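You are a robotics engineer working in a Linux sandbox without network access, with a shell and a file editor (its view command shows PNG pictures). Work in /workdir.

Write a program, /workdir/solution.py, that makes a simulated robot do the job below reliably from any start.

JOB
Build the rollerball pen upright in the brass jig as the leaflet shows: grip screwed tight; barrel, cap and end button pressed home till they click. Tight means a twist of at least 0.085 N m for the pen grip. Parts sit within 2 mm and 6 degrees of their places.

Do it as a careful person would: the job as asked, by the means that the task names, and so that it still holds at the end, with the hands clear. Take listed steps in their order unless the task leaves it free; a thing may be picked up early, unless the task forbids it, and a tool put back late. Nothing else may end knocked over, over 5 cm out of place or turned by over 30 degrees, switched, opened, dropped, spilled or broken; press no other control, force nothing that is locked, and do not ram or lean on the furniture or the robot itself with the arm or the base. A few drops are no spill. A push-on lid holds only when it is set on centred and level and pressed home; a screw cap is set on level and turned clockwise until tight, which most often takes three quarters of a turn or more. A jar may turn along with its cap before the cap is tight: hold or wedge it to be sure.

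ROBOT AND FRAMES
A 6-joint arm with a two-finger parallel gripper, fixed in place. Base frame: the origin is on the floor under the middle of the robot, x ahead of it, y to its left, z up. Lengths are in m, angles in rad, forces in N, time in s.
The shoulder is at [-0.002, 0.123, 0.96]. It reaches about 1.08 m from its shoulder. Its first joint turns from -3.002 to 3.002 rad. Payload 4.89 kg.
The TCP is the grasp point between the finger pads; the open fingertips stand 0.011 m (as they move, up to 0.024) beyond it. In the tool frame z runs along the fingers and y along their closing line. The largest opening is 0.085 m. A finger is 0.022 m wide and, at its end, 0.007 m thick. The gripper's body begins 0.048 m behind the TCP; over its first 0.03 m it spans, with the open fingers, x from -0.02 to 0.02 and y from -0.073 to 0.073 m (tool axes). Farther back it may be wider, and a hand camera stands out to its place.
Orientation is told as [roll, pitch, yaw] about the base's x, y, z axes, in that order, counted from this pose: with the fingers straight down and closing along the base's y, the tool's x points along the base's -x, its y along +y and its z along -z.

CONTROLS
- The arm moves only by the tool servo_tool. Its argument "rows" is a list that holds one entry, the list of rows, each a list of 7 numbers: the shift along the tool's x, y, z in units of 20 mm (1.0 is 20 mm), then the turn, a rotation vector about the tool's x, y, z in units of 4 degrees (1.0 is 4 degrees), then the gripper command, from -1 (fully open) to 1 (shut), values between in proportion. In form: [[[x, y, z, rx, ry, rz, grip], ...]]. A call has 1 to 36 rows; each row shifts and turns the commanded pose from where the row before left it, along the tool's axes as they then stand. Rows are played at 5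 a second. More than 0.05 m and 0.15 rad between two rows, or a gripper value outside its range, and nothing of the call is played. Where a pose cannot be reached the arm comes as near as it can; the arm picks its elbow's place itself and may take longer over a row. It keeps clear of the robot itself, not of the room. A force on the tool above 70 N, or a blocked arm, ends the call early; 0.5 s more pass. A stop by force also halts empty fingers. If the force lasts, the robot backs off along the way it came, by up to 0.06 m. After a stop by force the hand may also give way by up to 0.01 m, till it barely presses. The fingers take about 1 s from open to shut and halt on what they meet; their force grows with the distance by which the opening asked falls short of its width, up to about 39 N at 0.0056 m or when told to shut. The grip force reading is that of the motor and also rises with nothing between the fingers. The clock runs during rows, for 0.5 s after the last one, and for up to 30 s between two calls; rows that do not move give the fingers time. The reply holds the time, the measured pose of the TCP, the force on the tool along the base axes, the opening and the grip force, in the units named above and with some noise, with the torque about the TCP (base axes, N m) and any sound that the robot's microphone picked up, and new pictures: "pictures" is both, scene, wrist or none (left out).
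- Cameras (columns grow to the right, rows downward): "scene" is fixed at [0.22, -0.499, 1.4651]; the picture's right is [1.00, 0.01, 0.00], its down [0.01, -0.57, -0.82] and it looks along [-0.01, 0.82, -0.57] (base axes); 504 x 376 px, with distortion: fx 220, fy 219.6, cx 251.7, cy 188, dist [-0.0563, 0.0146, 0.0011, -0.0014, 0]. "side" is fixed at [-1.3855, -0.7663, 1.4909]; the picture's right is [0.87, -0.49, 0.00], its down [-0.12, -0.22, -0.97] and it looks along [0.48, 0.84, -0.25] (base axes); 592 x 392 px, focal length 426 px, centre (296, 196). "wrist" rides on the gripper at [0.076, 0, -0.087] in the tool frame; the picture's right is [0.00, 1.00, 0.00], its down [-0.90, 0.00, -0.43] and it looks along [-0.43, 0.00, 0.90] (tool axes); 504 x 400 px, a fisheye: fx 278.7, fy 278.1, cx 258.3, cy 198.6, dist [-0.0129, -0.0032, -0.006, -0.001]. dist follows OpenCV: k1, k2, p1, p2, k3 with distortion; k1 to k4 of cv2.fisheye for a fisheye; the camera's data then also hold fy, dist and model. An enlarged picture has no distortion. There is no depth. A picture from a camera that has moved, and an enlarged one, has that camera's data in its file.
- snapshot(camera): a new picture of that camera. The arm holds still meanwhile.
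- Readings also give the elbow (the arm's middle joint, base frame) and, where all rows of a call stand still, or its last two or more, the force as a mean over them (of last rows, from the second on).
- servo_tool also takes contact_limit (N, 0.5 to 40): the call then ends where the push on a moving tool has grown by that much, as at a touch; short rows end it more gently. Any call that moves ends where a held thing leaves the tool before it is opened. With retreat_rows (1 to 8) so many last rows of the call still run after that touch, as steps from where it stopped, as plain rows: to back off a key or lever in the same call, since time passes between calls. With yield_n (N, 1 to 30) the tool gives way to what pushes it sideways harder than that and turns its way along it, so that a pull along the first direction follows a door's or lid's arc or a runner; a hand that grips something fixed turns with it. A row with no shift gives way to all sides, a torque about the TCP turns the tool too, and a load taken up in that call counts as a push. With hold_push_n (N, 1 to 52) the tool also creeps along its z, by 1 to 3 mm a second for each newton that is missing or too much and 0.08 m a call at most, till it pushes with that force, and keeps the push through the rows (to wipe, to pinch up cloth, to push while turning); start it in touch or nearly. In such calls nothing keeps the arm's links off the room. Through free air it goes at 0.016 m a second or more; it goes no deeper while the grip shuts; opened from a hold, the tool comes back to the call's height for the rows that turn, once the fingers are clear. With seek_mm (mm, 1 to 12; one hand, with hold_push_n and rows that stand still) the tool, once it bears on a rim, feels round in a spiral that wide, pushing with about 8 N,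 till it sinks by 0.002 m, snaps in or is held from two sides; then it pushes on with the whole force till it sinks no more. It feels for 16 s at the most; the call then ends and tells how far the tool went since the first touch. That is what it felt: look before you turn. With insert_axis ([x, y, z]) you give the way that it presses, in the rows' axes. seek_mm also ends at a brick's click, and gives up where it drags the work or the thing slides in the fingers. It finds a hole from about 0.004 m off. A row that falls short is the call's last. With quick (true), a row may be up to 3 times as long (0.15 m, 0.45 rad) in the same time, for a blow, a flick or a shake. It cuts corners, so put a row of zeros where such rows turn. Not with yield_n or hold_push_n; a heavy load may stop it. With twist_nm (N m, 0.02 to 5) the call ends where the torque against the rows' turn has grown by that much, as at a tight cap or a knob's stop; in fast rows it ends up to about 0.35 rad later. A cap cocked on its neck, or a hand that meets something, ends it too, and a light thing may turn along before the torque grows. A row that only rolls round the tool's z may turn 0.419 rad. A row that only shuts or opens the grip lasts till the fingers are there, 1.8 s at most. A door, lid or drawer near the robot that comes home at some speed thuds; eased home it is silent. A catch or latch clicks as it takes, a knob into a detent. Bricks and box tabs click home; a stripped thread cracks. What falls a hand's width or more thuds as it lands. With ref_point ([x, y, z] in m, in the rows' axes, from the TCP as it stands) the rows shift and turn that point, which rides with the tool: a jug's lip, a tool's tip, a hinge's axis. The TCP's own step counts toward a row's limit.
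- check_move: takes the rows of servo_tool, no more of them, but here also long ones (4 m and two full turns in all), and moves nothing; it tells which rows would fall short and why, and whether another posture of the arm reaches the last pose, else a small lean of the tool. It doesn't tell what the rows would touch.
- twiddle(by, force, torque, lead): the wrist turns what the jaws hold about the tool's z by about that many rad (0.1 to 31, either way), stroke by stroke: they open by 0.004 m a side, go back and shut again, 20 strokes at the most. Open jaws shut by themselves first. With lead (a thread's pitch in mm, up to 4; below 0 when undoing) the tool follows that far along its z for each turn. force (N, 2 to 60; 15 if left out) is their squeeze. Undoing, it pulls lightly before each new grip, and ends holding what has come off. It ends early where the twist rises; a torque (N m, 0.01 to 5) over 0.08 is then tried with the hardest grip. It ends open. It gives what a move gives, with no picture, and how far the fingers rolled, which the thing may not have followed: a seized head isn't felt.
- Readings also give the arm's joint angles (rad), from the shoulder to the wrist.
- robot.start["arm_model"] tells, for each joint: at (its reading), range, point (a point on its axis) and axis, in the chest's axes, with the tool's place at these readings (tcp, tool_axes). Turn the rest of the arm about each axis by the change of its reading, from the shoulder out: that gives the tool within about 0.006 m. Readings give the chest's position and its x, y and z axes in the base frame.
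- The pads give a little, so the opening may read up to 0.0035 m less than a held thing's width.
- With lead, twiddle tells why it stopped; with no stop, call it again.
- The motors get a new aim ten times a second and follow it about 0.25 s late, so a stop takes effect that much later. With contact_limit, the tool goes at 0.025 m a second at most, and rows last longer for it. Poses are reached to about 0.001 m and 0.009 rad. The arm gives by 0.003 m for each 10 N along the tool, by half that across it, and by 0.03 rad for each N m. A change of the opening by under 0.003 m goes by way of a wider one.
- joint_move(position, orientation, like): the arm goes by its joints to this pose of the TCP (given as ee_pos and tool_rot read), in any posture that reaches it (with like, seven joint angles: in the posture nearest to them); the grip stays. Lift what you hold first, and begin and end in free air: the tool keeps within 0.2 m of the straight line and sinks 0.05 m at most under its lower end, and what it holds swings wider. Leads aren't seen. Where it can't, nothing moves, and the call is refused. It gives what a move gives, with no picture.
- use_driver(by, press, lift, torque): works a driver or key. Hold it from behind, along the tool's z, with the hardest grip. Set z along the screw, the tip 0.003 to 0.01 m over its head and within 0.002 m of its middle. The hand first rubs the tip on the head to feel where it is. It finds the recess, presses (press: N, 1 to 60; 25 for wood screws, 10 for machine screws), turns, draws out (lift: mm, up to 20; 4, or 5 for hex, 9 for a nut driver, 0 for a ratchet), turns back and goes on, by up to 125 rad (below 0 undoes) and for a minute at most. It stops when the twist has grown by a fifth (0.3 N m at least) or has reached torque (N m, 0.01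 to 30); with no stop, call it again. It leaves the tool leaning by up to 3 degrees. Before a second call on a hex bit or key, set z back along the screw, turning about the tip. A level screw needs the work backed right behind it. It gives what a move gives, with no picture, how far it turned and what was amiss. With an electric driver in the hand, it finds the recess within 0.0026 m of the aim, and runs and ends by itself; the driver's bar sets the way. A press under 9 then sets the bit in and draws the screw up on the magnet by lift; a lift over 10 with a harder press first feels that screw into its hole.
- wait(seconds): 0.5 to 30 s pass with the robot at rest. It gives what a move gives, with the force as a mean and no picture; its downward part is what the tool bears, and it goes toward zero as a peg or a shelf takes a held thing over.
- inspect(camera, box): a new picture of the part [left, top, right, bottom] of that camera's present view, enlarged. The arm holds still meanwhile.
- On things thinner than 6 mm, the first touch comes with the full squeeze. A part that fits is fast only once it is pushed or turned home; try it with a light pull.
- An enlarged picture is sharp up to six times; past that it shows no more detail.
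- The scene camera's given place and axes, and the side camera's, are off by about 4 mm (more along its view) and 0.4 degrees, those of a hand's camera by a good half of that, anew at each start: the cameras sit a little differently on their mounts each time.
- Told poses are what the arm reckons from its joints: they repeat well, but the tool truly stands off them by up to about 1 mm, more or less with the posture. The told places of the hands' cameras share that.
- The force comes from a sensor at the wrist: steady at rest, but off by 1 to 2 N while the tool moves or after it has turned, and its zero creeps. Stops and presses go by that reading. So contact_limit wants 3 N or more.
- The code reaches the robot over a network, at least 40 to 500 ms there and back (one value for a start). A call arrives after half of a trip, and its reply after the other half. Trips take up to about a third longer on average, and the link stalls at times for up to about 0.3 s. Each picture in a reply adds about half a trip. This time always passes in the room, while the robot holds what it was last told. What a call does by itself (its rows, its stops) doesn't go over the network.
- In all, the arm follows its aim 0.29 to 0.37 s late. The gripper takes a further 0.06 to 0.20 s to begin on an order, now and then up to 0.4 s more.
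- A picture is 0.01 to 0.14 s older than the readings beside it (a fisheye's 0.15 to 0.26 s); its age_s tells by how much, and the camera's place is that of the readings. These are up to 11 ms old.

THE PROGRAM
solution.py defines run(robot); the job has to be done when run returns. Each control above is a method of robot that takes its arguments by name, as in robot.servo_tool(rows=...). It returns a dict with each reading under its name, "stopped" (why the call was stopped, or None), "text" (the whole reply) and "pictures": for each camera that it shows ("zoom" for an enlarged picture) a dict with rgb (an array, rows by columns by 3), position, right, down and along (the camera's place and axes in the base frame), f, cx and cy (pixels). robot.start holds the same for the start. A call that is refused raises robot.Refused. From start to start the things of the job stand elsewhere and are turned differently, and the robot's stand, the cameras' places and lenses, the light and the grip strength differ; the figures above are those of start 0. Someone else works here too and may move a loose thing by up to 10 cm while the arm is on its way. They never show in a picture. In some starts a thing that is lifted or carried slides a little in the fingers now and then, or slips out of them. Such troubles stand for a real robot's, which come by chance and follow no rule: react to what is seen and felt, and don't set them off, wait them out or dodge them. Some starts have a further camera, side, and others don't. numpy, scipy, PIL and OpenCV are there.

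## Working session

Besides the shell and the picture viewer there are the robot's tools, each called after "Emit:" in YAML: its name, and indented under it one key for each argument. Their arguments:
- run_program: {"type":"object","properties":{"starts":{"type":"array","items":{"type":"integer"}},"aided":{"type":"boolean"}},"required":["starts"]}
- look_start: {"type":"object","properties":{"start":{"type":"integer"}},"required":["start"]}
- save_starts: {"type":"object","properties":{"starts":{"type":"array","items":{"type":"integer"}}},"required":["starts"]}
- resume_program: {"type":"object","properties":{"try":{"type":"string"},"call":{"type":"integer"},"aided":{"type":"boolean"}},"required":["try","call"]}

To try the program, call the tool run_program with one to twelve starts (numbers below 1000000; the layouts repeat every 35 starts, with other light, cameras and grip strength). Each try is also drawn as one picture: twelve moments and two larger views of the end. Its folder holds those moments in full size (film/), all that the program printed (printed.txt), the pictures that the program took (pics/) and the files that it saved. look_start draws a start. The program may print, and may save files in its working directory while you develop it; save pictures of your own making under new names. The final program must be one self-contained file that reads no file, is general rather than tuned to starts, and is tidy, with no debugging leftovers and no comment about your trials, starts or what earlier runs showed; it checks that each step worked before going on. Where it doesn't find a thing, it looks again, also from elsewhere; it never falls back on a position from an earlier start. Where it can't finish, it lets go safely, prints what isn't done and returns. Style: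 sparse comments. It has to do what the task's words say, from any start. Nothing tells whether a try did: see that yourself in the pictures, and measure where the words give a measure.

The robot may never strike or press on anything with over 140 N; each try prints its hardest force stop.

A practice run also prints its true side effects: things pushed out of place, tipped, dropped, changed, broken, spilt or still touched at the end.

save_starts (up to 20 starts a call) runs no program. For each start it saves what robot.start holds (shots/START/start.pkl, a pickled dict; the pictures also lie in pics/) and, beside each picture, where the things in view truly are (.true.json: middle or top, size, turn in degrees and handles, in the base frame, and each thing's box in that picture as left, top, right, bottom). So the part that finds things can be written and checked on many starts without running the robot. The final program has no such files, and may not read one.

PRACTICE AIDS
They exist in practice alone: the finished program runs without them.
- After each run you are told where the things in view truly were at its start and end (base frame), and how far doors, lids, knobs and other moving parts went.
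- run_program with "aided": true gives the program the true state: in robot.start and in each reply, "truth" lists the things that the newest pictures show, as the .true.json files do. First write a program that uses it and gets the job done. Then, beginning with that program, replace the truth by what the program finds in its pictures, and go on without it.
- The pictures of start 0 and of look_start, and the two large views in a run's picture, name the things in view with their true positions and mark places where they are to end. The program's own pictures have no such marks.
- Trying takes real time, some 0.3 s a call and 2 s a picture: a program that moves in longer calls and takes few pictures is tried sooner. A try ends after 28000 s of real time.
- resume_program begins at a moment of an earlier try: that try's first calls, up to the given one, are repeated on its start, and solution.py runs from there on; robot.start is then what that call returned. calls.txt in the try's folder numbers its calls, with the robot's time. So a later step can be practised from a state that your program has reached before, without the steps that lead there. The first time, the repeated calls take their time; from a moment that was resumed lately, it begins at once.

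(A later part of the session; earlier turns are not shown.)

```bash
cd /workdir && cat src/i_job.py
```

```text
# ---------------------------------------------------------------- building the pen

TOUCH, HARD_PUSH = 3.5, 35
SNUG, TIGHT = 0.12, 0.2
CLIP_PLAY = 0.06
ENTERED, CAPTURE = 2.8 * MM, 0.55 * MM    # how deep a part is surely in, and how near its hole it drops in


def pad_axes(hand):
    """Level along the pads towards the camera's side, across the pads, and up."""
    across = unit(hand.R[:, 1] * [1, 1, 0])
    return np.c_[np.cross(UP, across), across, UP] * [1, -1, 1]


def squeezed(grasp, solid):
    """The grasp once the pads have laid the part's axis between them."""
    flat = abs(grasp.axis[1]) > 0.7
    laid = unit(grasp.axis * ([0, 1, 0] if flat else [1, 0, 1]))
    grasp = turned(grasp, swing(grasp.axis, laid), (solid.min(0) + solid.max(0)) / 2)
    across = grasp(solid)[:, 1]
    return grasp.shifted(-(across.min() + across.max()) / 2 * Y)


def turned(pose, vector, pivot):
    R = turn(vector) @ pose.R
    return Pose(pose(pivot) - R @ pivot, R)


def rolled(pose, angle):
    return pose @ upright((0, 0, 0), angle)


def likeliest_hole(touches, spread):
    """Where the hole most likely is after these touches on its rim; on a chamfer, deeper means nearer."""
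    offsets = np.dstack(np.mgrid[-20:21, -20:21]) * 0.2 * MM
    away = np.linalg.norm(offsets[:, :, None] - touches[:, :2], axis=3)
    belief = (1 + np.sum((offsets / spread) ** 2, 2) / 4) ** -3 * np.prod(1 - 0.85 * np.exp(-(away / CAPTURE) ** 4), 2)
    rims = [touches[:, 2] - 0.9 * away.clip(max=chamfer) for chamfer in (0, 1.3 * MM, 2.8 * MM)]
    belief *= sum(np.prod(1 + ((rim - rim.mean(2, keepdims=True)) / (0.6 * MM)) ** 2, 2) ** -2 for rim in rims)
    return offsets.reshape(-1, 2)[blur(belief / belief.max(), 1.5).argmax()]


class Job(Bench):
    """Takes the parts one by one to the pen."""

    def __init__(self, robot):
        super().__init__(robot)
        self.detours, self.done, self.screwed = collections.Counter(), [], False

    def best_fit(self, part, starts, views, spread, **options):
        """Fits the part from each start; a later start has to be clearly better to win."""
        others = self.things(part)
        maps, rest = [view.evidence for view in views], [view.unexplained(others) for view in views]
        fits = [refine(part.shape, start, views, spread, others, **options) for start in starts]
        gloss = 0.4 if part is self.held else 0.0    # a held part mirrors the fingers, so its colours count less
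        fits = [(pose, support * (gloss + (1 - gloss) * likeness(part, pose, views, maps, rest, others)))
                for pose, support in fits]
        return max([(fits[0][0], 1.15 * fits[0][1]), *fits[1:]], key=lambda fit: fit[1])

    def rested(self, part, pose):
        """The pose with the part's lowest point on the floor under it."""
        floors = np.r_[self.floors(pose(part.middle)), self.jig.p[2] + part.slots[:, 2]]
        gap = min(floors - pose(part.shape.corners)[:, 2].min(), key=abs)
        return pose.shifted(gap * UP) if abs(gap) < 4 * MM else pose

    def approach(self, part):
        """Brings the open hand over the part and makes sure that it is still there."""
        doubted, stuck, held_at = None, False, part.zone.mean() * UP
        for _ in range(7):
            seen = self.rested(part, self.loose[part])
            plan = Planner(self, part).plan(seen, choosy=self.detours[part] < 3)
            if not plan:
                if stuck:
                    self.nudge(*Planner(self, part).nudge(seen))
                self.find_again(part, seen.p)
                stuck = True
                continue
            self.arm.grip(plan.opening)
            self.travel(plan.hand)
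            views = [self.look(seen(held_at), max(0.025, 0.4 * part.length))]
            starts = [rolled(seen, angle) for angle in ((0, -0.35, 0.35) if part is BARREL else (0,))]
            if part.slender and abs(seen.axis[2]) < 0.5:
                starts += [turned(seen, UP * by, part.mark) for by in (-0.16, -0.08, 0.08, 0.16)]
            pose, quality = self.best_fit(part, starts, views, [1.5 * MM, 1.5 * MM, 0, 0.01, 0.01, 0.04], pivot=held_at)
            shift = pose(held_at) - seen(held_at)
            if quality > 0.5 * SURE:
                self.loose[part] = pose
                if np.linalg.norm(shift) < 2.5 * MM and angle_between(pose, seen) < 0.2:
                    return plan._replace(hand=plan.hand.shifted(shift))
            elif doubted and np.linalg.norm(doubted.p - seen.p) < 2 * MM:
                return plan
            else:
                doubted = seen
                self.find_again(part, seen.p)
        raise Trouble(f"the {part.name} cannot be taken where it was seen")

    def nudge(self, hand, stroke):
        arm = self.arm
        arm.grip(0.0)
        self.travel(hand)
        if not arm.descend(arm.pose.p[2] - hand.p[2], TOUCH):
            arm.play(line(arm.aim, arm.aim.shifted(stroke), 3 * MM, 1), contact_limit=TOUCH)
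            arm.move(arm.aim.shifted(-3 * MM * unit(stroke)))
        self.travel(arm.aim)

    def pick(self, part, plan):
        arm = self.arm
        arm.centre(np.zeros(3), plan.hand.p)
        arm.descend(arm.pose.p[2] - plan.hand.p[2], 5, 5 * MM, 1.2 * MM)
        if arm.pose.p[2] > plan.hand.p[2] + 2 * MM:
            raise Trouble("the fingers met something")
        grasps = [squeezed(arm.pose.inverse() @ self.loose[part], plan.solid)]
        if part.period and abs(grasps[0].axis[1]) < 0.7:
            on_flats = rolled(grasps[0], wrap(bearing(grasps[0].R[1]), part.period))
            grasps += [squeezed(rolled(on_flats, angle), plan.solid) for angle in (0, np.pi / 6)[:1 + (part is BARREL)]]
        arm.grip(0.0)
        misses = [abs(np.ptp(grasp(plan.solid)[:, 1]) - arm.opening - 0.4 * MM) for grasp in grasps]
        if not arm.holding or (plan.direct and min(misses) > min(3.5 * MM, part.girth / 2)):
            raise Trouble(f"the fingers missed the {part.name}")
        self.held, self.grasp = part, grasps[np.argmin([misses[0] + 0.5 * MM, *misses[1:]])]
        del self.loose[part]

    def carried(self):
        return self.arm.pose @ self.grasp

    def let_go(self, opening, places):
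        """Eases off, opens, and notes where the part was left."""
        arm = self.arm
        if arm.pose.p[2] > arm.aim.p[2] + 1.2 * MM:
            arm.rise(arm.pose.p[2] - arm.aim.p[2])
        places[self.held], self.held = self.carried(), None
        arm.grip(opening)
        self.travel(arm.aim)

    def put_down(self, goal, opening):
        part, arm = self.held, self.arm
        self.travel(goal)
        arm.descend(arm.pose.p[2] - goal.p[2] + 1.5 * MM, TOUCH)
        self.let_go(opening, self.loose)
        self.detours[part] += 1

    def pen_top(self):
        tops = [pose.p[2] + part.length for part, pose in self.built.items()]
        return max(tops, default=self.jig.p[2] + BARREL.mouth)

    def fit_grasp(self, views, better):
        """Where the held part is: as it was picked, unless a slide in the fingers fits so many times better."""
        part, hand = self.held, self.arm.pose
        axes, pivot = pad_axes(hand), part.zone.mean() * UP
        (along, across, _), (tilt, roll) = axes.T, (0.02, 0.08) if part is CLIP else (0.006, 0.005)
        starts = [self.carried()]
        if part.period:
            starts += [hand @ squeezed(rolled(self.grasp, k * part.period / 4), part.shape.corners)
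                       for k in (-2, -1, 1, 2)]
        firm = self.best_fit(part, starts, views, [0.8 * MM, 0.8 * MM, 0.5 * MM, tilt, 0.015, roll],
                             axes=axes, pivot=pivot)
        guess = Pose(starts[0].p, firm[0].R)
        starts += [guess.shifted(by * MM * way) for way in (UP, along) for by in (-9, -6, -3, 3, 6)]
        starts += [turned(guess, across * by, pivot) for by in (-0.3, -0.2, -0.1, -0.05, 0.05, 0.1, 0.2, 0.3)]
        for _ in range(2):
            slid = self.best_fit(part, starts, views, [3 * MM, 0.8 * MM, 4 * MM, 3 * tilt, 0.06, 2 * roll],
                                 axes=axes, pivot=pivot, reach=2 * MM)
            starts = [slid[0]]
        return slid if slid[1] > better * firm[1] + 0.04 else firm

    def measure_grasp(self, better):
        part, guess = self.held, self.carried()
        corners = part.shape.corners
        views = [self.look(guess((corners.min(0) + corners.max(0)) / 2), 0.016 + 0.5 * np.ptp(corners[:, 2]))]
        if part.slender:
            views.append(self.look(guess.p, 0.025))
        pose, quality = self.fit_grasp(views, better)
        if quality > 0.8 * SURE:
            self.grasp = self.arm.pose.inverse() @ pose

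    def measure_pen(self, part):
        """The pen has play in the jig: sees where its axis is at the part's mouth."""
        base, mouth = part.base, self.jig.p + part.mouth * UP
        shape, pose = (base.shape, self.built[base]) if base else (JIG, self.jig)
        others = [thing for thing in self.things() if thing[0] is not shape]
        if self.held:
            others.append((self.held.shape, self.carried()))
        play, views = 0.009 if base else 0, [self.look(mouth - 4 * MM * UP, 0.025)]
        fit, support = refine(shape, pose, views, [0.6 * MM, 0.6 * MM, 0.4 * MM, play, play, 0.03], others,
                              pivot=pose.local(self.jig.p + 0.03 * UP))
        return np.r_[fit(pose.local(mouth))[:2], mouth[2]] if support > 0.25 else mouth

    def line_up(self, opening, again):
        """Measures part and pen from one place, then holds the part just over its mouth; gives the mouth."""
        part, arm = self.held, self.arm
        for _ in range(3):
            cost, hand = Planner(self, part).seat(self.grasp, opening)
            if not np.isfinite(cost):
                raise Trouble(f"the {part.name} is held badly")
            seated = hand @ self.grasp
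            self.travel(hand.shifted((self.pen_top() + 10 * MM - seated.p[2]) * UP - STAND_OFF * pad_axes(hand)[:, 0]))
            self.measure_grasp(1.2 if again else 2.0)
            if angle_between(self.carried(), seated) < 0.08:
                break
        mouth, now = self.measure_pen(part), self.carried()
        beside = mouth + 2.5 * MM * seated.R[:, 0] * (part is CLIP)
        height = max(now.p[2], self.pen_top() + 7 * MM - part.shape.corners[:, 2].min())
        over = Pose([*beside[:2], height], seated.R) @ self.grasp.inverse()
        arm.move(arm.aim.shifted((height - now.p[2]) * UP), over, step=0.012)
        arm.centre(self.grasp.p, beside)
        arm.descend(self.carried().p[2] - mouth[2] - 4 * MM, TOUCH, 3 * MM, 1.5 * MM)
        return mouth

    def feel_in(self, mouth):
        """Lowers the held part onto its mouth, and hops about on the rim till it goes in."""
        part, arm, axes, touches = self.held, self.arm, pad_axes(self.arm.pose), np.zeros((0, 3))
        sight = (mouth - (arm.pose @ self.eye.mount).p) @ axes
        spread = np.hypot(0.6, [min(1.5, 0.6 * abs(sight[0] / sight[2])), 0]) * MM
        deep, goal, rim = 1.2 * MM if part is GRIP else ENTERED, mouth, 0.0
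        for _ in range(12):
            arm.centre(self.grasp.p, goal)
            met = arm.descend(self.carried().p[2] - mouth[2] + 5 * MM, max(TOUCH, 0.3 * part.click), 12 * MM)
            if not arm.holding:
                raise Trouble(f"the {part.name} slipped out")
            touch = (self.carried().p - mouth) @ axes
            entered = not met or touch[2] < max(-deep, min(1.8 * MM - deep, rim - 1 * MM - 0.6 * deep))
            if entered or touch[2] > 9 * MM:
                break
            touches = np.r_[touches, [touch]]
            goal, rim = mouth + axes[:, :2] @ likeliest_hole(touches, spread), np.percentile(touches[:, 2], 75)
            arm.rise(2.5 * MM)
        if len(touches) > 1:
            self.grasp = arm.pose.inverse() @ self.carried().shifted(-rim * UP)
        return entered

    def push_home(self):
        """Tells whether the held part went down to its seat."""
        part, arm = self.held, self.arm
        seat, force = self.jig.p[2] + part.seat, part.click or TOUCH + 1
        beyond = force * GIVE + 1.5 * MM
        arm.descend(self.carried().p[2] - seat + beyond, force, beyond + 5 * MM, (0.6 + 0.02 * force) * MM)
        return arm.clicked or self.carried().p[2] - seat < 5.5 * MM

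    def insert(self, opening):
        if not any(self.feel_in(self.line_up(opening, again)) and self.push_home() for again in range(3)):
            raise Trouble(f"the {self.held.name} does not go in")
        self.let_go(opening, self.built)

    def see_on_pen(self, part, sure=SURE):
        """Looks at the part from the side; gives its height over its seat, or None if it is not on the pen."""
        left = self.built[part]
        yaw = left.yaw if part is CLIP else self.jig.yaw
        seat = upright(self.jig.p + part.seat * UP, yaw)
        top = seat((part.length - min(part.length / 2, 12 * MM)) * UP)
        rises = np.arange(0, min(part.mouth - part.seat + 3 * MM, 0.016), 3 * MM)
        views, middle, front = [], top - 8 * MM * UP * (part is CLIP), level(yaw) * (part is CLIP)
        for least in (1.5 * sure, sure):
            for _ in range(2):
                views += self.look_anew(middle, 0.03, 0.2, views, part, tilt=0.95, gaze=0.35, front=front)
            if not views:
                raise Trouble("there is no way to look at the pen")
            starts = [seat.shifted(rise * UP) for rise in rises]
            if part is CLIP:
                starts += [rolled(seat, angle) for angle in np.arange(1, 21) * 0.3]
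            spread = [1.5 * MM, 1.5 * MM, 2 * MM, 0.01, 0.01, 0.15 if part is CLIP else 0.03]
            pose, quality = self.best_fit(part, starts, views, spread, pivot=seat.local(top))
            if quality > least and np.linalg.norm((pose(seat.local(top)) - top)[:2]) < 5 * MM:
                self.built[part] = upright([*self.jig.p[:2], pose.p[2]], pose.yaw)
                return pose.p[2] - seat.p[2]
        return None

    def straddle(self, part, height, headings=HEADINGS):
        """Lowers the open upright hand round the pen till the fingertips are at this height."""
        arm = self.arm
        hand = self.fingers_down(self.jig.p + height * UP, part.girth, headings)
        arm.grip(part.girth + 10 * MM)
        self.travel(hand)
        arm.centre(np.zeros(3), self.measure_pen(part))
        if arm.descend(arm.pose.p[2] - hand.p[2], 5, 4 * MM, 1 * MM):
            raise Trouble("the fingers met the pen")

    def screw(self):
        arm = self.arm
        self.straddle(GRIP, GRIP.seat + 5.5 * MM)
        stopped = next(filter(None, (arm.twiddle(12.0, SNUG) for _ in range(4))), "")
        self.screwed = "torque asked" in stopped
        for _ in range(2 * self.screwed):
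            arm.twiddle(0.8, TIGHT)
        self.travel(arm.aim)

    def clip_askew(self):
        return abs(wrap(self.built[CLIP].yaw - self.jig.yaw)) > CLIP_PLAY

    def turn_clip(self):
        arm, yaw = self.arm, self.built[CLIP].yaw
        by, ahead = np.clip(wrap(self.jig.yaw - yaw), -2, 2), bearing(self.jig.p - SHOULDER)
        heading = ahead + wrap(yaw + by / 2 - ahead, np.pi) - by / 2
        self.straddle(CLIP, CLIP.seat - 0.5 * MM, [heading])
        arm.grip(0.0)
        if arm.opening > CLIP.girth - 2.5 * MM:
            arm.move(Pose(arm.aim.p, turn(UP * by) @ arm.aim.R), turn_step=0.08)
            self.built[CLIP] = rolled(self.built[CLIP], by)
        arm.grip(CLIP.girth + 10 * MM)
        self.travel(arm.aim)

    def secure(self, part):
        """Checks the part on the pen, and does the next thing that it lacks; tells whether it lacked nothing."""
        high, left = self.see_on_pen(part), self.built[part]
        if high is None:
            with contextlib.suppress(Trouble):
                self.find_again(part, self.jig.p)
                return False
            self.built[part] = left
            high = self.see_on_pen(part, SURE / 2)
        if high is None:
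            del self.built[part]
            raise Trouble(f"the {part.name} is neither on the pen nor anywhere else")
        if part is GRIP and not self.screwed:
            self.screw()
        elif part.click and (high > 1.5 * MM or not self.arm.clicked):
            self.press_on(self.fingers_down(self.built[part](part.length * UP), 0.0), HARD_PUSH)
            self.arm.clicked = True
            self.travel(self.arm.aim)
        elif high > 1.5 * MM:
            self.loose[part] = self.built.pop(part)
        elif part is CLIP and self.clip_askew():
            self.turn_clip()
        else:
            self.built[part] = upright(self.jig.p + part.seat * UP, self.built[part].yaw)
            return True
        return False

    def empty_hand(self):
        """Lays down what is still held, opens and withdraws."""
        arm = self.arm
        if self.held and arm.holding:
            opening = arm.opening + 7 * MM
            lean = np.arccos(-arm.pose.axis[2].clip(-1, 1)) * np.sign(-arm.pose.R[2, 0])
            ways = list(Planner(self, self.held).set_down(self.grasp, opening, lean))
            if ways:
                self.put_down(min(ways, key=lambda way: way[1])[0], opening)
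        elif self.held:
            last = self.carried()
            if np.linalg.norm((last.p - self.jig.p)[:2]) < 4 * MM:
                self.built[self.held] = last
            else:
                self.loose[self.held] = upright([*last.p[:2], self.jig.p[2]])
            self.held = None
        if not self.held:
            arm.grip(max(arm.opening + 6 * MM, 0.02))
        self.travel(arm.aim)

    def mount(self, part):
        lost, troubles = False, 0
        for _ in range(24):
            try:
                if lost:
                    self.empty_hand()
                    if part not in self.built:
                        self.find_again(part, self.loose.get(part, self.jig).p)
                    lost = False
                if part not in self.built:
                    plan, self.arm.clicked = self.approach(part), False
                    self.pick(part, plan)
                    if plan.direct:
                        self.insert(plan.opening)
                    else:
                        self.put_down(plan.goal, plan.opening)
                        lost = True
                elif self.secure(part):
                    return
            except (Trouble, self.robot.Refused) as trouble:
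                print(f"{part.name}: {trouble}")
                lost, troubles = True, troubles + 1
                if troubles > 7:
                    break
        raise Trouble(f"the {part.name} could not be mounted")

    def check_clip(self):
        """Putting the button on can turn the clip."""
        self.done.remove(CLIP)
        for sure in np.linspace(SURE, SURE / 2, 5):
            if self.see_on_pen(CLIP, sure) is None:
                continue
            if not self.clip_askew():
                return self.done.append(CLIP)
            with contextlib.suppress(Trouble):
                self.turn_clip()
        raise Trouble("the clip is not seen to point along the jig")

    def build(self):
        for _ in range(3):
            try:
                self.survey()
                break
            except (Trouble, self.robot.Refused) as trouble:
                print(f"survey: {trouble}")
        else:
            raise Trouble("the bench could not be surveyed")
        for part in PARTS:
            self.mount(part)
            self.done.append(part)
        self.check_clip()

    def withdraw(self):
        if self.jig:
            self.empty_hand()
            self.arm.rise(0.05, 0.025)


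def run(robot):
    job = Job(robot)
    try:
        job.build()
    except Exception as trouble:
        print(f"Stopped: {trouble}. Not done:", ", ".join(part.name for part in PARTS if part not in job.done))
    with contextlib.suppress(Trouble, robot.Refused):
        job.withdraw()
```

```bash
cd /workdir && cat src/c_models.py; cat tmp/p7.py; cat tools/res.sh; cat dev/log.py
```

```text
def make_jig(pitch):
    shape = Shape(pitch).prism(rectangle(-50, 50, -30, 30), 0, 12, WALNUT)
    shape.skin = shape.skin[np.hypot(shape.skin[:, 0], shape.skin[:, 1]) > 17 * MM]
    return shape.prism(hexagon(30), 12, 44, BRASS, hole=14.35 / 30)


def make_block(pitch):
    shape = Shape(pitch).prism(rectangle(-90, 90, -30, 30), 0, 26, WOOD)
    return shape.lathe(STEEL, (7, 26), (7, 38), (5, 38), (5, 43.5), (0, 44))


def make_board(pitch):
    shape = Shape(pitch).prism(rectangle(-90, 90, -60, 60), 0, 18, WOOD)
    for at, r, top in (((50, -32), 2.5, 23), ((-50, -32), 4.8, 24), ((50, 32), 6.1, 35)):
        shape.lathe(STEEL, (r, 18), (r, top), (0, top), at=at)
    return shape.lathe(STEEL, (7.7, 18), (7.7, 60), (2.3, 60), (2.3, 69), (0, 69), at=(-50, 32))


def make_leaflet(pitch):
    shape = Shape(pitch)
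    a, b, c, d = (np.array([x, y, z], float) for y, z in ((-96, 0), (55, 265)) for x in (-210, 210))
    shape.patch(a, b, c, WHITE)
    for start, end, outward in ((a, b, a - c), (c, d, c - a), (a, c, -X), (b, d, X)):
        shape.edge(start, end, outward, WHITE)
    slope = np.linspace(a, c, 15)[:, 1:]
    for front, back in zip(slope, slope[1:]):
        colour = WHITE if front[1] else WOOD    # what lies against its blank foot has to show
        shape.piece(np.array([(x, *q) for x in (-210, 210) for q in (front, back, (96, front[1]))]), colour)
    return shape


def make_wall():
    """The room behind the leaflet's stand, and the row to its left where other things stand."""
    shape = Shape()
    for x, y, top in (((-1500, 1500), (130, 900), 2000), ((-700, -360), (-96, 130), 270)):
        shape.piece(np.array(list(itertools.product(x, y, (0, top)))), WHITE)
    return shape


def make_barrel(pitch):
    shape = Shape(pitch).prism(hexagon(14), 0, 88, RED)
    return shape.lathe(BRASS, (5.1, 88), (5.1, 97.7), (3.55, 98))


def make_refill(pitch):
    shape = Shape(pitch).lathe(BLUE, (0, 0), (3, 0), (3, 11))
    shape.skin[:, 6] *= 6    # steel takes the table's colour, so the blue plug has to count for more
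    return shape.lathe(STEEL, (3, 11), (3, 108), (1.2, 111), (1.2, 120.2), (0.4, 123))


def make_ring(pitch):
    return Shape(pitch).lathe(BRASS, (5.5, 0), (8.7, 0), (8.7, 3.8), (5.5, 4))


def make_grip(pitch):
    shape = Shape(pitch).lathe(BLACK, (5.3, 0), (6.85, 0), (6.5, 10), (6.62, 21))
    return shape.lathe(BRASS, (6.62, 21), (3, 30), (1.7, 30))


def make_cap(pitch):
    shape = Shape(pitch).lathe(RED, (7.2, 0), (8.7, 0), (8.7, 1.3)).lathe(BRASS, (8.8, 1.3), (8.8, 5))
    return shape.lathe(RED, (8.7, 5), (8.7, 45.7), (2.45, 46)).lathe(BRASS, (2.45, 46), (2.45, 56.7), (0, 57))


def make_clip(pitch):
    shape = Shape(pitch).lathe(BRASS, (2.8, 0), (8.7, 0.1), (8.7, 3.9), (2.8, 4))
    return shape.prism(rectangle(9.8, 10.9, -2.45, 2.45), -34, 3.5, BRASS)


def make_button(pitch):
    return Shape(pitch).lathe(BLACK, (2.6, 0), (7.95, 0), (7.95, 10.6), (7.1, 12.4), (4.5, 13.6), (0, 14))


def tip_length(opening):
    """How far the fingertips stand beyond the TCP."""
    return np.sqrt((57.1 * MM) ** 2 - (opening / 2 - 4.9 * MM) ** 2) - 32 * MM


def finger_boxes(opening):
    """Pad, back and knuckle of one finger: half width, y range, z range (mm)."""
    y, z = opening / 2 / MM, tip_length(opening) / MM
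    return [(11, y, y + 7.5, z - 38, z), (7.5, y + 7, y + 14, z - 38, z - 6), (14.5, y + 2, y + 31, z - 52, z - 37)]


@functools.cache
def fingers(opening_mm):
    shape = Shape()
    for x, y0, y1, z0, z1 in finger_boxes(opening_mm * MM):
        for side in (-1, 1):
            shape.piece(np.array(list(itertools.product((-x, x), (side * y0, side * y1), (z0, z1)))), WHITE)
    return shape


def hand_shape(opening):
    return fingers(round(opening / MM * 2) / 2)


def attitudes(tilts, yaws, rolls=(0,)):
    """Rotations for all combinations of these angles (degrees)."""
    angles = list(itertools.product(np.arange(yaws) * 360 / yaws, tilts, rolls))
    return Rotation.from_euler("ZYZ", angles, degrees=True).as_matrix()


class Part:
    """A part of the pen. Heights on the part count from its foot, heights on the pen from the table (mm)."""

    def __init__(self, name, make, colours, mark, rests, zone, clear, base, mouth, seat, click=0, slots=(), period=0.0):
        self.name, self.shape, self.rough = name, make(0.6), make(1.2)
        self.colours, self.mark = colours, UP * mark * MM      # its most telling colours, and where they are
        self.rests = rests                                     # the ways in which it can lie or stand
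        self.zone = np.array(zone) * MM                        # where it is gripped
        self.clear = np.array(clear) * MM                      # how low the pads may reach: at worst, and at best
        self.base = base                                       # the part that it goes on
        self.mouth, self.seat = mouth * MM, seat * MM          # where its foot enters, and where it ends
        self.click = click                                     # a push (N) that clicks it home
        self.slots = np.array(slots).reshape(-1, 3) * MM       # its places on the parts block
        self.period = period                                   # of its flats; 0 if it is round
        self.length = self.shape.corners[:, 2].max()
        self.girth = np.ptp(self.shape.corners, axis=0).min()
        self.middle, self.slender = UP * self.length / 2, self.length > 0.06


STANDING, HEADLONG, LYING = attitudes([0], 1), attitudes([180], 1), attitudes([90], 36)
LEANING, PROPPED = attitudes([30, 50, 70], 24, range(0, 360, 45)), attitudes([68, 80, 100, 112], 90)
HOLES = [(-60, 0, 6), (60, 0, 6)]
BARREL = Part("barrel", make_barrel, [RED], 44, [attitudes([0], 1, range(0, 60, 10)), attitudes([90], 72), PROPPED],
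              zone=(50, 88), clear=(38, 50), base=None, mouth=44, seat=12, click=22, slots=HOLES, period=np.pi / 3)
REFILL = Part("refill", make_refill, [BLUE], 6, [STANDING, attitudes([90], 180), PROPPED],
              zone=(70, 108), clear=(60, 96), base=BARREL, mouth=110, seat=16, slots=HOLES)
RING = Part("trim ring", make_ring, [BRASS], 2, [STANDING, LYING],
            zone=(0, 4), clear=(-4, -2), base=BARREL, mouth=110, seat=100, slots=(0, 0, 38))
GRIP = Part("grip", make_grip, [BLACK, BRASS], 13, [STANDING, LYING],
            zone=(0, 21), clear=(-1, 3), base=BARREL, mouth=110, seat=104)
CAP = Part("cap", make_cap, [RED], 23, [STANDING, LYING, PROPPED],
           zone=(8, 45), clear=(3, 12), base=GRIP, mouth=126, seat=104, click=20)
CLIP = Part("clip", make_clip, [BRASS], 2, [attitudes([88], 24, (-67.5, 0, 67.5)), attitudes([180], 24), LEANING],
            zone=(0, 4), clear=(-8, -3), base=CAP, mouth=161, seat=150, period=np.pi / 2)
BUTTON = Part("end button", make_button, [BLACK], 7, [STANDING, HEADLONG, LYING],
              zone=(0, 10.6), clear=(-3.5, 2), base=CAP, mouth=161, seat=154, click=16)
PARTS = (BARREL, REFILL, RING, GRIP, CAP, CLIP, BUTTON)

JIG, BLOCK, BOARD, LEAFLET, WALL = make_jig(1.0), make_block(1.5), make_board(1.5), make_leaflet(5), make_wall()
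SLABS = (JIG, BOARD, BLOCK)
ROUGH_JIG = make_jig(3).skirt((-65, 65, -45, -33), (-65, 65, 33, 45), (-65, -53, -30, 30), (53, 65, -30, 30))
ROUGH_LEAFLET = make_leaflet(12).skirt((-230, 230, -130, -100), (-270, -215, -100, -40), (215, 270, -100, -40))
# planner for the clip at its turn in logged runs, following the detours
exec(open('/workdir/dev/off.py').read()); exec(open('/workdir/dev/offv.py').read())
ln=lambda h:round(np.degrees(np.arcsin(-h.R[2,0])))
def chain(j,pose):
    out=''
    for k in range(4):
        t=time.time(); j.loose[CLIP]=pose; roll=np.degrees(np.arctan2(pose.R[2,1],-pose.R[2,0]))
        out+=f" [tilt {np.degrees(np.arccos(pose.axis[2].clip(-1,1))):.0f} roll {roll:.0f}]"
        pl=Planner(j,CLIP).plan(pose,k<3)
        if not pl:
            try: return out+' FAIL drag '+str(Planner(j,CLIP).drag(pose)[1]*1e3)
            except Trouble: return out+' FAIL nodrag'
        g=pl.hand.inverse()@pose
        out+=f" {'direct' if pl.direct else 'D'} {pl.score:.2f} {ln(pl.hand)}>{ln(pl.goal)} w{np.ptp(g(pl.solid)[:,1])*1e3:.0f} ({time.time()-t:.1f}s)"
        if pl.direct: break
        pose=pl.goal@squeezed(g,pl.solid); out+=f" z {(pose(CLIP.shape.corners)[:,2].min()-j.jig.p[2])*1e3:.1f}"; pose=j.rested(CLIP,pose)
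    return out
def job(run):
    D=data(run); V,_=load(run,only=[0]); ev={n:s for n,c,s in D['events']}
    if 'clip' not in ev: return run
    j=job_at(V[0],ev['clip']); out=f"{run[4:]} L{int(run.split('start')[1])%35}"+chain(j,j.rested(CLIP,j.loose[CLIP]))
    if run=='035_start157':
        V,D=load(run,only=[84,85]); j=job_at(V[0],D['log'][84]); out+='\nhung'+chain(j,j.rested(CLIP,j.identify(CLIP,V,np.array([.5,.228,.908]))[0]))
    return out
with Pool(2) as P: print('\n'.join(P.map(job,done_runs(*sys.argv[1].split(',')))))
# tools/res.sh 028_start152 "end button" [count] [extra files]: builds a resuming solution.py and prints the call to resume at
cd /workdir; printf "\nRUN, PART, COUNT = '%s', '%s', %s\n" "$1" "$2" "${3:-9}" > tmp/cfg.py
cat src/*.py dev/log.py dev/resume.py tmp/cfg.py "${@:4}" > solution.py; python3 -m py_compile solution.py
python3 -c "
import pickle; print({n:c for n,c,s in pickle.load(open('runs/$1/log.pkl','rb'))['events']})"


# ---- development logging
import pickle, time, sys, traceback
LOG = dict(log=[], truth={}, events=[])
NOW = dict(t=0.0, truth={}, calls=0, depth=0)
TN={'barrel':'pen barrel','refill':'ink refill','trim ring':'trim ring','grip':'pen grip','cap':'pen cap','clip':'pocket clip','end button':'end button'}
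def say(*a):
    with np.printoptions(precision=1, suppress=True, linewidth=200): print(f"[{NOW['calls']} {NOW['t']:.0f}s v{len(LOG['log'])}]" + ' ' * NOW['depth'], *a, file=open('say.txt', 'a'))
def note_truth(r):
    for t in r.get('truth') or []:
        LOG['truth'].setdefault(t['name'], t); old = NOW['truth'].get(t['name']); NOW['truth'][t['name']] = t; t['call'] = NOW['calls']
        if old and np.linalg.norm(np.subtract(old['centre'], t['centre'])) > 0.004 and TN.get(NOW.get('part')) != t['name']:
            say('!! MOVED', t['name'], old['centre'], t['centre'], old.get('tilt'), t.get('tilt'), 'last seen', old['call'])
class Spy:
    def __init__(s, r): s.r = r; s.start = r.start; s.Refused = r.Refused
    def __getattr__(s, n):
        f = getattr(s.r, n)
        def call(**k):
            if NOW['calls'] > 1500: raise RuntimeError('call cap')
            r = f(**k); NOW['calls'] += 1; NOW['t'] = r.get('t', NOW['t']); note_truth(r)
            heard = r['text'].partition('heard:')[2].split('\n')[0]
            st = r.get('stopped')
            if heard or (st and 'changed by as much as was asked' not in st): say('   *', n, 'heard:' + heard if heard else '', st and st[:130].replace('the force on the tool changed by as much as was asked', 'CONTACT').split('CONTACT')[0], r.get('contact_force'))
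            if n == 'twiddle': say('   twiddle', r.get('fingers rolled'), r['ee_pos'], r.get('torque'))
            NOW['last'] = r
            return r
        return call
def state(self):
    return dict(things={n: (p.p, p.R) for n, p in [*((k.name, v) for k, v in {**self.loose, **self.built}.items()), *((n, self.fixtures[s]) for n, s in dict(jig=JIG, leaflet=LEAFLET, board=BOARD, block=BLOCK).items() if s in self.fixtures)]},
        built=[p.name for p in self.built], held=self.held and (self.held.name, self.grasp.p, self.grasp.R), error=self.eye.error.copy(), gain=self.eye.gain.copy())
def zoom(self, box):
    r = self.robot.inspect(camera="wrist", box=[float(e) for e in box]); pic = r["pictures"]["zoom"]
    f = sys._getframe(1); names = []
    while f and len(names) < 9: names.append(f.f_code.co_name); f = f.f_back
    tag = [n for n in names if n not in ('look', 'look_anew', 'look_twice', '<listcomp>', 'wrapped')][0]
    LOG['log'].append(None)
    with open('views.pkl', 'ab') as out: pickle.dump(dict(cp=self.eye.mount.p, cR=self.eye.mount.R, tag=tag, part=NOW.get('part'), call=NOW['calls'], pic=pic, p=self.arm.pose.p, R=self.arm.pose.R, w=self.arm.opening, truth=r.get('truth'), **state(self)), out)
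    LOG.update(cp=self.eye.mount.p, cR=self.eye.mount.R)
    v = View(pic, self.arm.pose, self.arm.opening, self.eye); v.index = len(LOG['log']) - 1
    return v
Bench.zoom = zoom
def terr(part, pose):
    t = NOW['truth'].get(TN[part.name])
    if t is None or pose is None: return ''
    c = pose((part.shape.corners.min(0) + part.shape.corners.max(0)) / 2)
    return f"err {((c - t['centre']) * 1e3).round(1)} tilt {np.degrees(np.arccos(pose.axis[2].clip(-1, 1))):.0f}/{t['tilt']}" + (' stale' if t['call'] < NOW['calls'] - 1 else '')
def spy(cls, name, after=None, before=None):
    f = getattr(cls, name)
    def wrapped(self, *a, **k):
        ctx = before(self, *a) if before else None
        NOW['depth'] += 1
        try: r = f(self, *a, **k)
        except Exception as e:
            NOW['depth'] -= 1; say(name, 'RAISED', repr(e)); raise
        NOW['depth'] -= 1
        if after: after(self, r, ctx, *a)
        return r
    setattr(cls, name, wrapped)
def lean_of(h): return round(float(np.degrees(np.arccos(-h.axis[2].clip(-1, 1)) * np.sign(h.R[2, 0] * -1))))
def b_mount(s, part): NOW['part'] = part.name; say('==', part.name); LOG['events'].append((part.name, NOW['calls'], state(s)))
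spy(Job, 'mount', before=b_mount)
spy(Bench, 'survey', lambda s, r, c: say('survey jig', s.jig.p * 1e3, round(np.degrees(s.jig.yaw), 1), 'cal', s.eye.error * 1e3, *[f"\n      {p.name} {terr(p, q)}" for p, q in s.loose.items()]))
spy(Bench, 'examine', lambda s, r, c, part, spot, *a: say('examine', part.name, spot * 1e3, '->', [p.name for p in s.loose if p not in c]), lambda s, *a: set(s.loose))
spy(Bench, 'find_again', lambda s, r, c, part, near: say('find_again', part.name, terr(part, s.loose.get(part))))
spy(Planner, 'plan', lambda s, r, c, *a: say('plan NONE RAISED') if not r else say('plan', 'direct' if r.direct else 'DETOUR', round(r.score, 2), 'lean', lean_of(r.hand), '->', lean_of(r.goal), 'open', round(r.opening * 1e3, 1)))
spy(Job, 'best_fit', lambda s, r, c, part, starts, *a: say(' fit', sys._getframe(2).f_code.co_name, 'q', round(r[1], 2), 'moved', (r[0](part.middle) - starts[0](part.middle)) * 1e3, 'turn', np.degrees(turn_vector(r[0].R @ starts[0].R.T)), terr(part, r[0])))
spy(Job, 'pick', lambda s, r, c, part, plan: say('picked w', round(s.arm.opening * 1e3, 1), 'miss', (s.arm.pose.p - plan.hand.p) * 1e3))
spy(Job, 'measure_pen', lambda s, r, c, part: say(' pen off', (r - s.jig.p)[:2] * 1e3))
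def a_descend(s, r, c, by, force, *a):
    j = NOW['job']
    if j.held: say('  descend', round(by * 1e3, 1), force, 'met' if r else 'free', 'foot', (j.carried().p - j.jig.p) * 1e3, 'F', NOW['last'].get('contact_force'))
    elif r: say('  descend met', force, NOW['last'].get('contact_force'))
spy(Arm, 'descend', a_descend)
spy(Job, 'feel_in', lambda s, r, c, *a: say('feel_in', r))
spy(Job, 'see_on_pen', lambda s, r, c, part, *a: say('on pen', r and round(r * 1e3, 1), 'yaw', part in s.built and round(np.degrees(wrap(s.built[part].yaw - s.jig.yaw)), 1)))
spy(Bench, 'press_on', lambda s, r, c, hand, force: say('press_on', force, round((r - hand.p[2] + tip_length(0.0)) * 1e3, 1)))
for _n in ('put_down', 'nudge', 'screw', 'turn_clip', 'empty_hand', 'find_jig', 'calibrate', 'search_everywhere'): spy(Job if hasattr(Job, _n) and not hasattr(Bench, _n) else Bench, _n, lambda s, r, c, *a, _n=_n: say(_n))
def save(): pickle.dump(LOG, open('log.pkl', 'wb'))
_init = Job.__init__
def __init__(self, robot): NOW['job'] = self; _init(self, robot)
Job.__init__ = __init__
_run = run
def run(robot):
    t = time.process_time()
    try: _run(Spy(robot))
    except Exception: say(traceback.format_exc()); print(traceback.format_exc()[-300:])
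    finally: say('end cpu', round(time.process_time() - t)); save()
_move = Arm.move
def move(self, *goals, **k):
    try: _move(self, *goals, **k)
    except Trouble as e:
        g = goals[-1]; say('MOVE RAISED', str(e)[:60], 'goal', g.p * 1e3, 'lean', lean_of(g), 'roll', round(float(np.degrees(posture(g.p, g.R)[2]))), 'easy', posture(g.p, g.R)[0], 'miss', (self.pose.p - g.p) * 1e3, round(np.degrees(angle_between(g, self.pose))), 'q', np.degrees(NOW['last'].get('joint angles')), NOW['last']['text'][:400].split('\n')[0]); raise
Arm.move = move
spy(Job, 'push_home', lambda s, r, c: r or say('push_home RAISED short'))
```

```bash
cd /workdir && export OMP_NUM_THREADS=1 OPENBLAS_NUM_THREADS=1 && time python3 tmp/p7.py '027*,028*,030*,035*,037*,040*,046*' 2>&1 | cut -c1-200 | tail -70
```

```text
multiprocessing.pool.RemoteTraceback: 
"""
Traceback (most recent call last):
  File "/workdir/tmp/p7.py", line 21, in job
    j=job_at(V[0],ev['clip']); out=f"{run[4:]} L{int(run.split('start')[1])%35}"+chain(j,j.rested(CLIP,j.loose[CLIP]))
                                                                                 ~~~~~^^^^^^^^^^^^^^^^^^^^^^^^^^^^^^^^
  File "/workdir/tmp/p7.py", line 11, in chain
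    try: return out+' FAIL drag '+str(Planner(j,CLIP).drag(pose)[1]*1e3)
                                      ^^^^^^^^^^^^^^^^^^^^
AttributeError: 'Planner' object has no attribute 'drag'
"""

The above exception was the direct cause of the following exception:

Traceback (most recent call last):
  File "/workdir/tmp/p7.py", line 25, in <module>
    with Pool(2) as P: print('\n'.join(P.map(job,done_runs(*sys.argv[1].split(',')))))
                                       ~~~~~^^^^^^^^^^^^^^^^^^^^^^^^^^^^^^^^^^^^^^^^
AttributeError: 'Planner' object has no attribute 'drag'
real	1m14.762s
user	2m6.602s
sys	0m7.132s
```

```bash
cd /workdir && export OMP_NUM_THREADS=1 OPENBLAS_NUM_THREADS=1 && sed -i "s/' FAIL drag '+str(Planner(j,CLIP).drag(pose)\[1\]\*1e3)/' FAIL nudge '+str(Planner(j,CLIP).nudge(pose)[1]*1e3)/" tmp/p7.py && time python3 tmp/p7.py '027*,028*,030*,035*,037*,040*,046*' 2>&1 | cut -c1-200 | tail -70
```

```text
start1 L1 [tilt 36 roll -158] direct 0.68 -27>9 w17 (0.1s)
start22 L22 [tilt 87 roll -67] D -0.59 0>0 w5 (3.0s) z 17.9 [tilt 90 roll -67] D 0.04 18>-49 w4 (2.6s) z 18.0 [tilt 90 roll 0] direct 0.29 45>-45 w17 (0.1s)
027_start24
start30 L30 [tilt 88 roll -69] D 0.09 18>-51 w4 (3.5s) z 18.5 [tilt 90 roll 0] direct 0.31 45>-45 w17 (0.1s)
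027_start32
start7 L7 [tilt 86 roll 67] D 0.17 18>-49 w5 (2.6s) z 18.9 [tilt 90 roll -0] direct 0.38 45>-45 w17 (0.1s)
start140 L0 [tilt 87 roll 64] D 0.09 18>-46 w5 (3.6s) z 18.9 [tilt 90 roll -0] direct 0.29 45>-45 w17 (0.1s)
start142 L2 [tilt 47 roll -98] direct -0.06 45>-2 w20 (4.0s)
start145 L5 [tilt 86 roll 69] D 0.10 18>-51 w5 (2.4s) z 18.8 [tilt 90 roll -0] direct 0.30 45>-45 w17 (0.1s)
start152 L12 [tilt 86 roll 71] D 0.10 18>-53 w5 (2.6s) z 18.7 [tilt 90 roll -0] direct 0.30 45>-45 w17 (0.1s)
start154 L14 [tilt 89 roll 55] D 0.08 9>-46 w4 (3.2s) z 18.5 [tilt 90 roll -0] direct 0.30 45>-45 w17 (0.1s)
start160 L20 [tilt 88 roll 71] D 0.05 18>-53 w5 (3.0s) z 18.5 [tilt 90 roll -0] direct 0.27 45>-45 w17 (0.1s)
028_start164
start172 L32 [tilt 89 roll 58] D 0.08 9>-49 w4 (1.7s) z 18.4 [tilt 90 roll -0] direct 0.32 45>-45 w17 (0.1s)
start144 L4 [tilt 87 roll 66] D 0.07 18>-48 w5 (2.2s) z 18.7 [tilt 90 roll -0] direct 0.28 45>-45 w17 (0.1s)
030_start146
start148 L8 [tilt 91 roll 54] D 0.05 0>-54 w4 (1.5s) z 18.0 [tilt 90 roll -0] direct 0.31 45>-45 w17 (0.1s)
start149 L9 [tilt 87 roll 67] D -0.56 0>0 w5 (2.7s) z 17.9 [tilt 90 roll 67] D 0.09 18>-49 w4 (2.7s) z 18.0 [tilt 90 roll -0] direct 0.34 45>-45 w17 (0.2s)
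start152 L12 [tilt 86 roll 70] D 0.11 18>-52 w5 (4.1s) z 18.8 [tilt 90 roll -0] direct 0.31 45>-45 w17 (0.1s)
start164 L24 [tilt 86 roll 70] D 0.09 18>-52 w5 (3.1s) z 18.7 [tilt 90 roll -0] direct 0.30 45>-45 w17 (0.1s)
start166 L26 [tilt 87 roll 69] D -0.57 9>9 w20 (5.2s) z 17.9 [tilt 87 roll 69] D -0.06 18>-51 w5 (2.4s) z 0.6 [tilt 90 roll -0] direct 0.13 36>-54 w17 (0.1s)
start167 L27 [tilt 64 roll -87] FAIL nodrag
start144 L4 [tilt 87 roll 66] D 0.07 18>-48 w5 (2.0s) z 18.7 [tilt 90 roll -0] direct 0.28 45>-45 w17 (0.1s)
start146 L6 [tilt 88 roll 66] D 0.10 18>-48 w4 (1.3s) z 18.5 [tilt 90 roll -0] direct 0.31 45>-45 w17 (0.1s)
start150 L10 [tilt 86 roll 66] D 0.11 18>-48 w5 (2.7s) z 18.9 [tilt 90 roll -0] direct 0.30 45>-45 w17 (0.1s)
start151 L11 [tilt 86 roll 55] D 0.10 18>-37 w5 (4.6s) z 1.2 [tilt 90 roll -0] direct 0.12 36>-54 w17 (0.1s)
start153 L13 [tilt 86 roll 65] D 0.11 18>-47 w5 (2.9s) z 18.9 [tilt 90 roll -0] direct 0.31 45>-45 w17 (0.1s)
035_start155
start156 L16 [tilt 87 roll 68] direct -0.48 45>-42 w20 (4.6s)
start157 L17 [tilt 87 roll 67] D -0.66 0>0 w5 (5.0s) z 17.9 [tilt 90 roll 67] D -0.01 18>-49 w4 (3.0s) z 18.0 [tilt 90 roll 0] direct 0.24 45>-45 w17 (0.1s)
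hung [tilt 96 roll 156] FAIL nodrag
start193 L18 [tilt 88 roll 66] D 0.09 18>-48 w4 (1.7s) z 18.6 [tilt 90 roll -0] direct 0.30 45>-45 w17 (0.1s)
start194 L19 [tilt 87 roll 67] D 0.10 18>-49 w5 (1.6s) z 18.8 [tilt 90 roll -0] direct 0.31 45>-45 w17 (0.1s)
start196 L21 [tilt 88 roll 66] D 0.10 18>-48 w4 (3.3s) z 18.5 [tilt 90 roll -0] direct 0.31 45>-45 w17 (0.1s)
start198 L23 [tilt 87 roll 70] D 0.10 18>-52 w5 (2.4s) z 18.6 [tilt 90 roll -0] direct 0.31 45>-45 w17 (0.1s)
start200 L25 [tilt 89 roll 56] D 0.07 -27>29 w4 (4.1s) z 18.2 [tilt 90 roll -0] direct 0.32 45>-45 w17 (0.1s)
start203 L28 [tilt 87 roll 69] D 0.09 27>-42 w5 (2.9s) z 18.6 [tilt 90 roll -0] direct 0.31 45>-45 w17 (0.1s)
start204 L29 [tilt 89 roll 68] D 0.08 18>-50 w4 (1.9s) z 18.3 [tilt 90 roll -0] direct 0.32 45>-45 w17 (0.1s)
start206 L31 [tilt 88 roll 68] D -0.68 0>0 w4 (4.2s) z 17.9 [tilt 90 roll 68] D 0.06 18>-50 w4 (2.6s) z 18.0 [tilt 90 roll 0] direct 0.31 45>-45 w17 (0.1s)
start222 L12 [tilt 87 roll 68] D 0.10 18>-50 w5 (2.5s) z 18.7 [tilt 90 roll -0] direct 0.30 45>-45 w17 (0.1s)
start230 L20 [tilt 88 roll 70] D 0.03 18>-52 w4 (2.4s) z 18.4 [tilt 90 roll -0] direct 0.27 45>-45 w17 (0.1s)
start234 L24 [tilt 87 roll 69] D 0.09 18>-51 w5 (2.3s) z 18.6 [tilt 90 roll -0] direct 0.30 45>-45 w17 (0.1s)
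start238 L28 [tilt 88 roll 68] D 0.09 18>-50 w4 (2.8s) z 18.5 [tilt 90 roll -0] direct 0.30 45>-45 w17 (0.1s)
start240 L30 [tilt 87 roll -68] D 0.10 18>-50 w5 (3.2s) z 18.7 [tilt 90 roll 0] direct 0.31 45>-45 w17 (0.1s)
start243 L33 [tilt 91 roll 61] D 0.05 -36>25 w4 (4.0s) z 18.0 [tilt 90 roll -0] direct 0.31 45>-45 w17 (0.1s)
start246 L1 [tilt 36 roll -158] direct 0.67 -27>9 w17 (0.1s)
start247 L2 [tilt 47 roll -97] direct -0.07 45>-2 w20 (4.3s)
start245 L0 [tilt 90 roll 55] D 0.05 9>-46 w4 (3.3s) z 18.2 [tilt 90 roll -0] direct 0.29 45>-45 w17 (0.1s)
start248 L3 [tilt 87 roll 67] D 0.03 18>-49 w5 (2.8s) z 18.7 [tilt 90 roll -0] direct 0.24 45>-45 w17 (0.1s)
start249 L4 [tilt 88 roll 59] D 0.07 9>-50 w5 (2.1s) z 18.7 [tilt 90 roll -0] direct 0.28 45>-45 w17 (0.1s)
start250 L5 [tilt 87 roll 67] D 0.09 18>-49 w5 (2.7s) z 18.6 [tilt 90 roll -0] direct 0.30 45>-45 w17 (0.1s)
start251 L6 [tilt 88 roll 68] D 0.10 18>-50 w4 (1.5s) z 18.4 [tilt 90 roll -0] direct 0.31 45>-45 w17 (0.1s)
start252 L7 [tilt 86 roll 70] D 0.17 18>-52 w5 (2.0s) z 18.8 [tilt 90 roll -0] direct 0.38 45>-45 w17 (0.1s)
start253 L8 [tilt 88 roll 65] D 0.10 18>-47 w4 (2.2s) z 18.6 [tilt 90 roll -0] direct 0.31 45>-45 w17 (0.1s)
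start254 L9 [tilt 87 roll 68] D -0.56 0>0 w5 (2.9s) z 17.9 [tilt 90 roll 68] D 0.09 18>-50 w4 (2.3s) z 18.0 [tilt 90 roll 0] direct 0.34 45>-45 w17 (0.1s)
real	1m23.326s
user	2m28.449s
sys	0m5.281s
```

```bash
cd /workdir && grep -n -A25 "== clip" runs/030_start167/say.txt | cut -c1-190 | head -50; grep -n "clip" runs/030_start167/say.txt | head -5; ls runs | tail -30 | tr '\n' ' '; ls -d runs/*_start{27,62,97,132,167,202,237} 2>/dev/null
```

```text
109:[247 586s v69] == clip
110-[247 586s v69]  plan RAISED Trouble('the clip cannot be reached')
111-[249 590s v69]  empty_hand
112-[253 598s v71]   examine clip [450.5 164.  913.5] -> ['clip']
113-[253 598s v71]   search_everywhere
114-[253 598s v71]  find_again clip err [ 0.9  0.2 -0.6] tilt 90/90
115-[253 598s v71]  plan direct -0.12 lean -54 -> 36 open 25.9
116-[257 615s v72]   fit approach q 0.72 moved [ 0.5  0.2 -0. ] turn [-0.3 -0.3  0.4] err [ 1.5  0.5 -0.6] tilt 90/90
117-[262 624s v72]  picked w 17.5 miss [-1.  -0.3  0.6]
118-[266 633s v73]   fit fit_grasp q 0.46 moved [-0.3  0.4 -0.3] turn [  0.6   1.1 -10.8] err [ 1.3 -0.3  0.6] tilt 1/2
119-[266 633s v73]   fit fit_grasp q 0.5 moved [ 0.4  0.9 -0.7] turn [  0.5   2.2 -13.5] err [1.8 0.2 0.2] tilt 2/2
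120-[266 633s v73]   fit fit_grasp q 0.5 moved [ 0.1  0.1 -0.1] turn [-0.   0.2 -0.6] err [1.9 0.4 0.2] tilt 2/2
121-[268 636s v74]   fit fit_grasp q 0.49 moved [-0.   0.3 -0.1] turn [ 0.2  0.6 -2.8] err [1.  0.  0.3] tilt 1/1
122-[268 636s v74]   fit fit_grasp q 0.49 moved [ 0.7  0.5 -0.4] turn [ 0.2  1.  -3.3] err [1.6 0.3 0. ] tilt 1/1
123-[268 636s v74]   fit fit_grasp q 0.49 moved [ 0.   0.1 -0. ] turn [-0.   0.1 -0.6] err [ 1.6  0.4 -0. ] tilt 1/1
124-[269 636s v75]   pen off [0.3 1.2]
125-[271 642s v75]    descend 36.8 3.5 free foot [  1.8   3.6 165.9] F [-0.8, 0.1, 0.7]
126-[275 650s v75]     descend 9.4 3.5 free foot [  0.5   0.6 156.6] F [-0.3, -0.1, 0.9]
127-[275 650s v75]  feel_in True
128-[276 653s v75]     descend 9.5 4.5 met foot [  0.2   0.1 151.1] F [-0.2, 0.2, 0.0]
129-[283 663s v77]    fit see_on_pen q 0.35 moved [-0.9  0.1  0.6] turn [-0.1 -0.2 -8.4] err [0.6 0.1 0. ] tilt 0/0
130-[283 663s v77]  on pen 0.6 yaw -173.8
131-[286 669s v78]    pen off [-0.3  0.1]
132-[293 685s v78]  turn_clip
133-[297 693s v80]    fit see_on_pen q 0.56 moved [0.7 0.4 0.5] turn [-0.1  0.4  4.3] err [ 0.3  0.7 -0.1] tilt 0/0
134-[297 693s v80]  on pen 0.5 yaw -54.9
8:[65 146s v33]  examine grip [468.3 137.8 906.8] -> ['clip', 'grip']
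18:      clip err [  8.8   2.8 -19.2] tilt 64/90 
109:[247 586s v69] == clip
110:[247 586s v69]  plan RAISED Trouble('the clip cannot be reached')
112:[253 598s v71]   examine clip [450.5 164.  913.5] -> ['clip']
038_start190 038_start192 038_start208 038_start209 038_start211 038_start213 038_start214 038_start217 039_start211 040_start222 040_start230 040_start234 040_start238 040_start240 040_start243 040_start246 040_start247 041_start238 042_start234 043_start234 044_start234 045_start238 046_start245 046_start248 046_start249 046_start250 046_start251 046_start252 046_start253 046_start254 runs/030_start167
runs/031_start167
runs/032_start167
runs/033_start167
runs/034_start167
```

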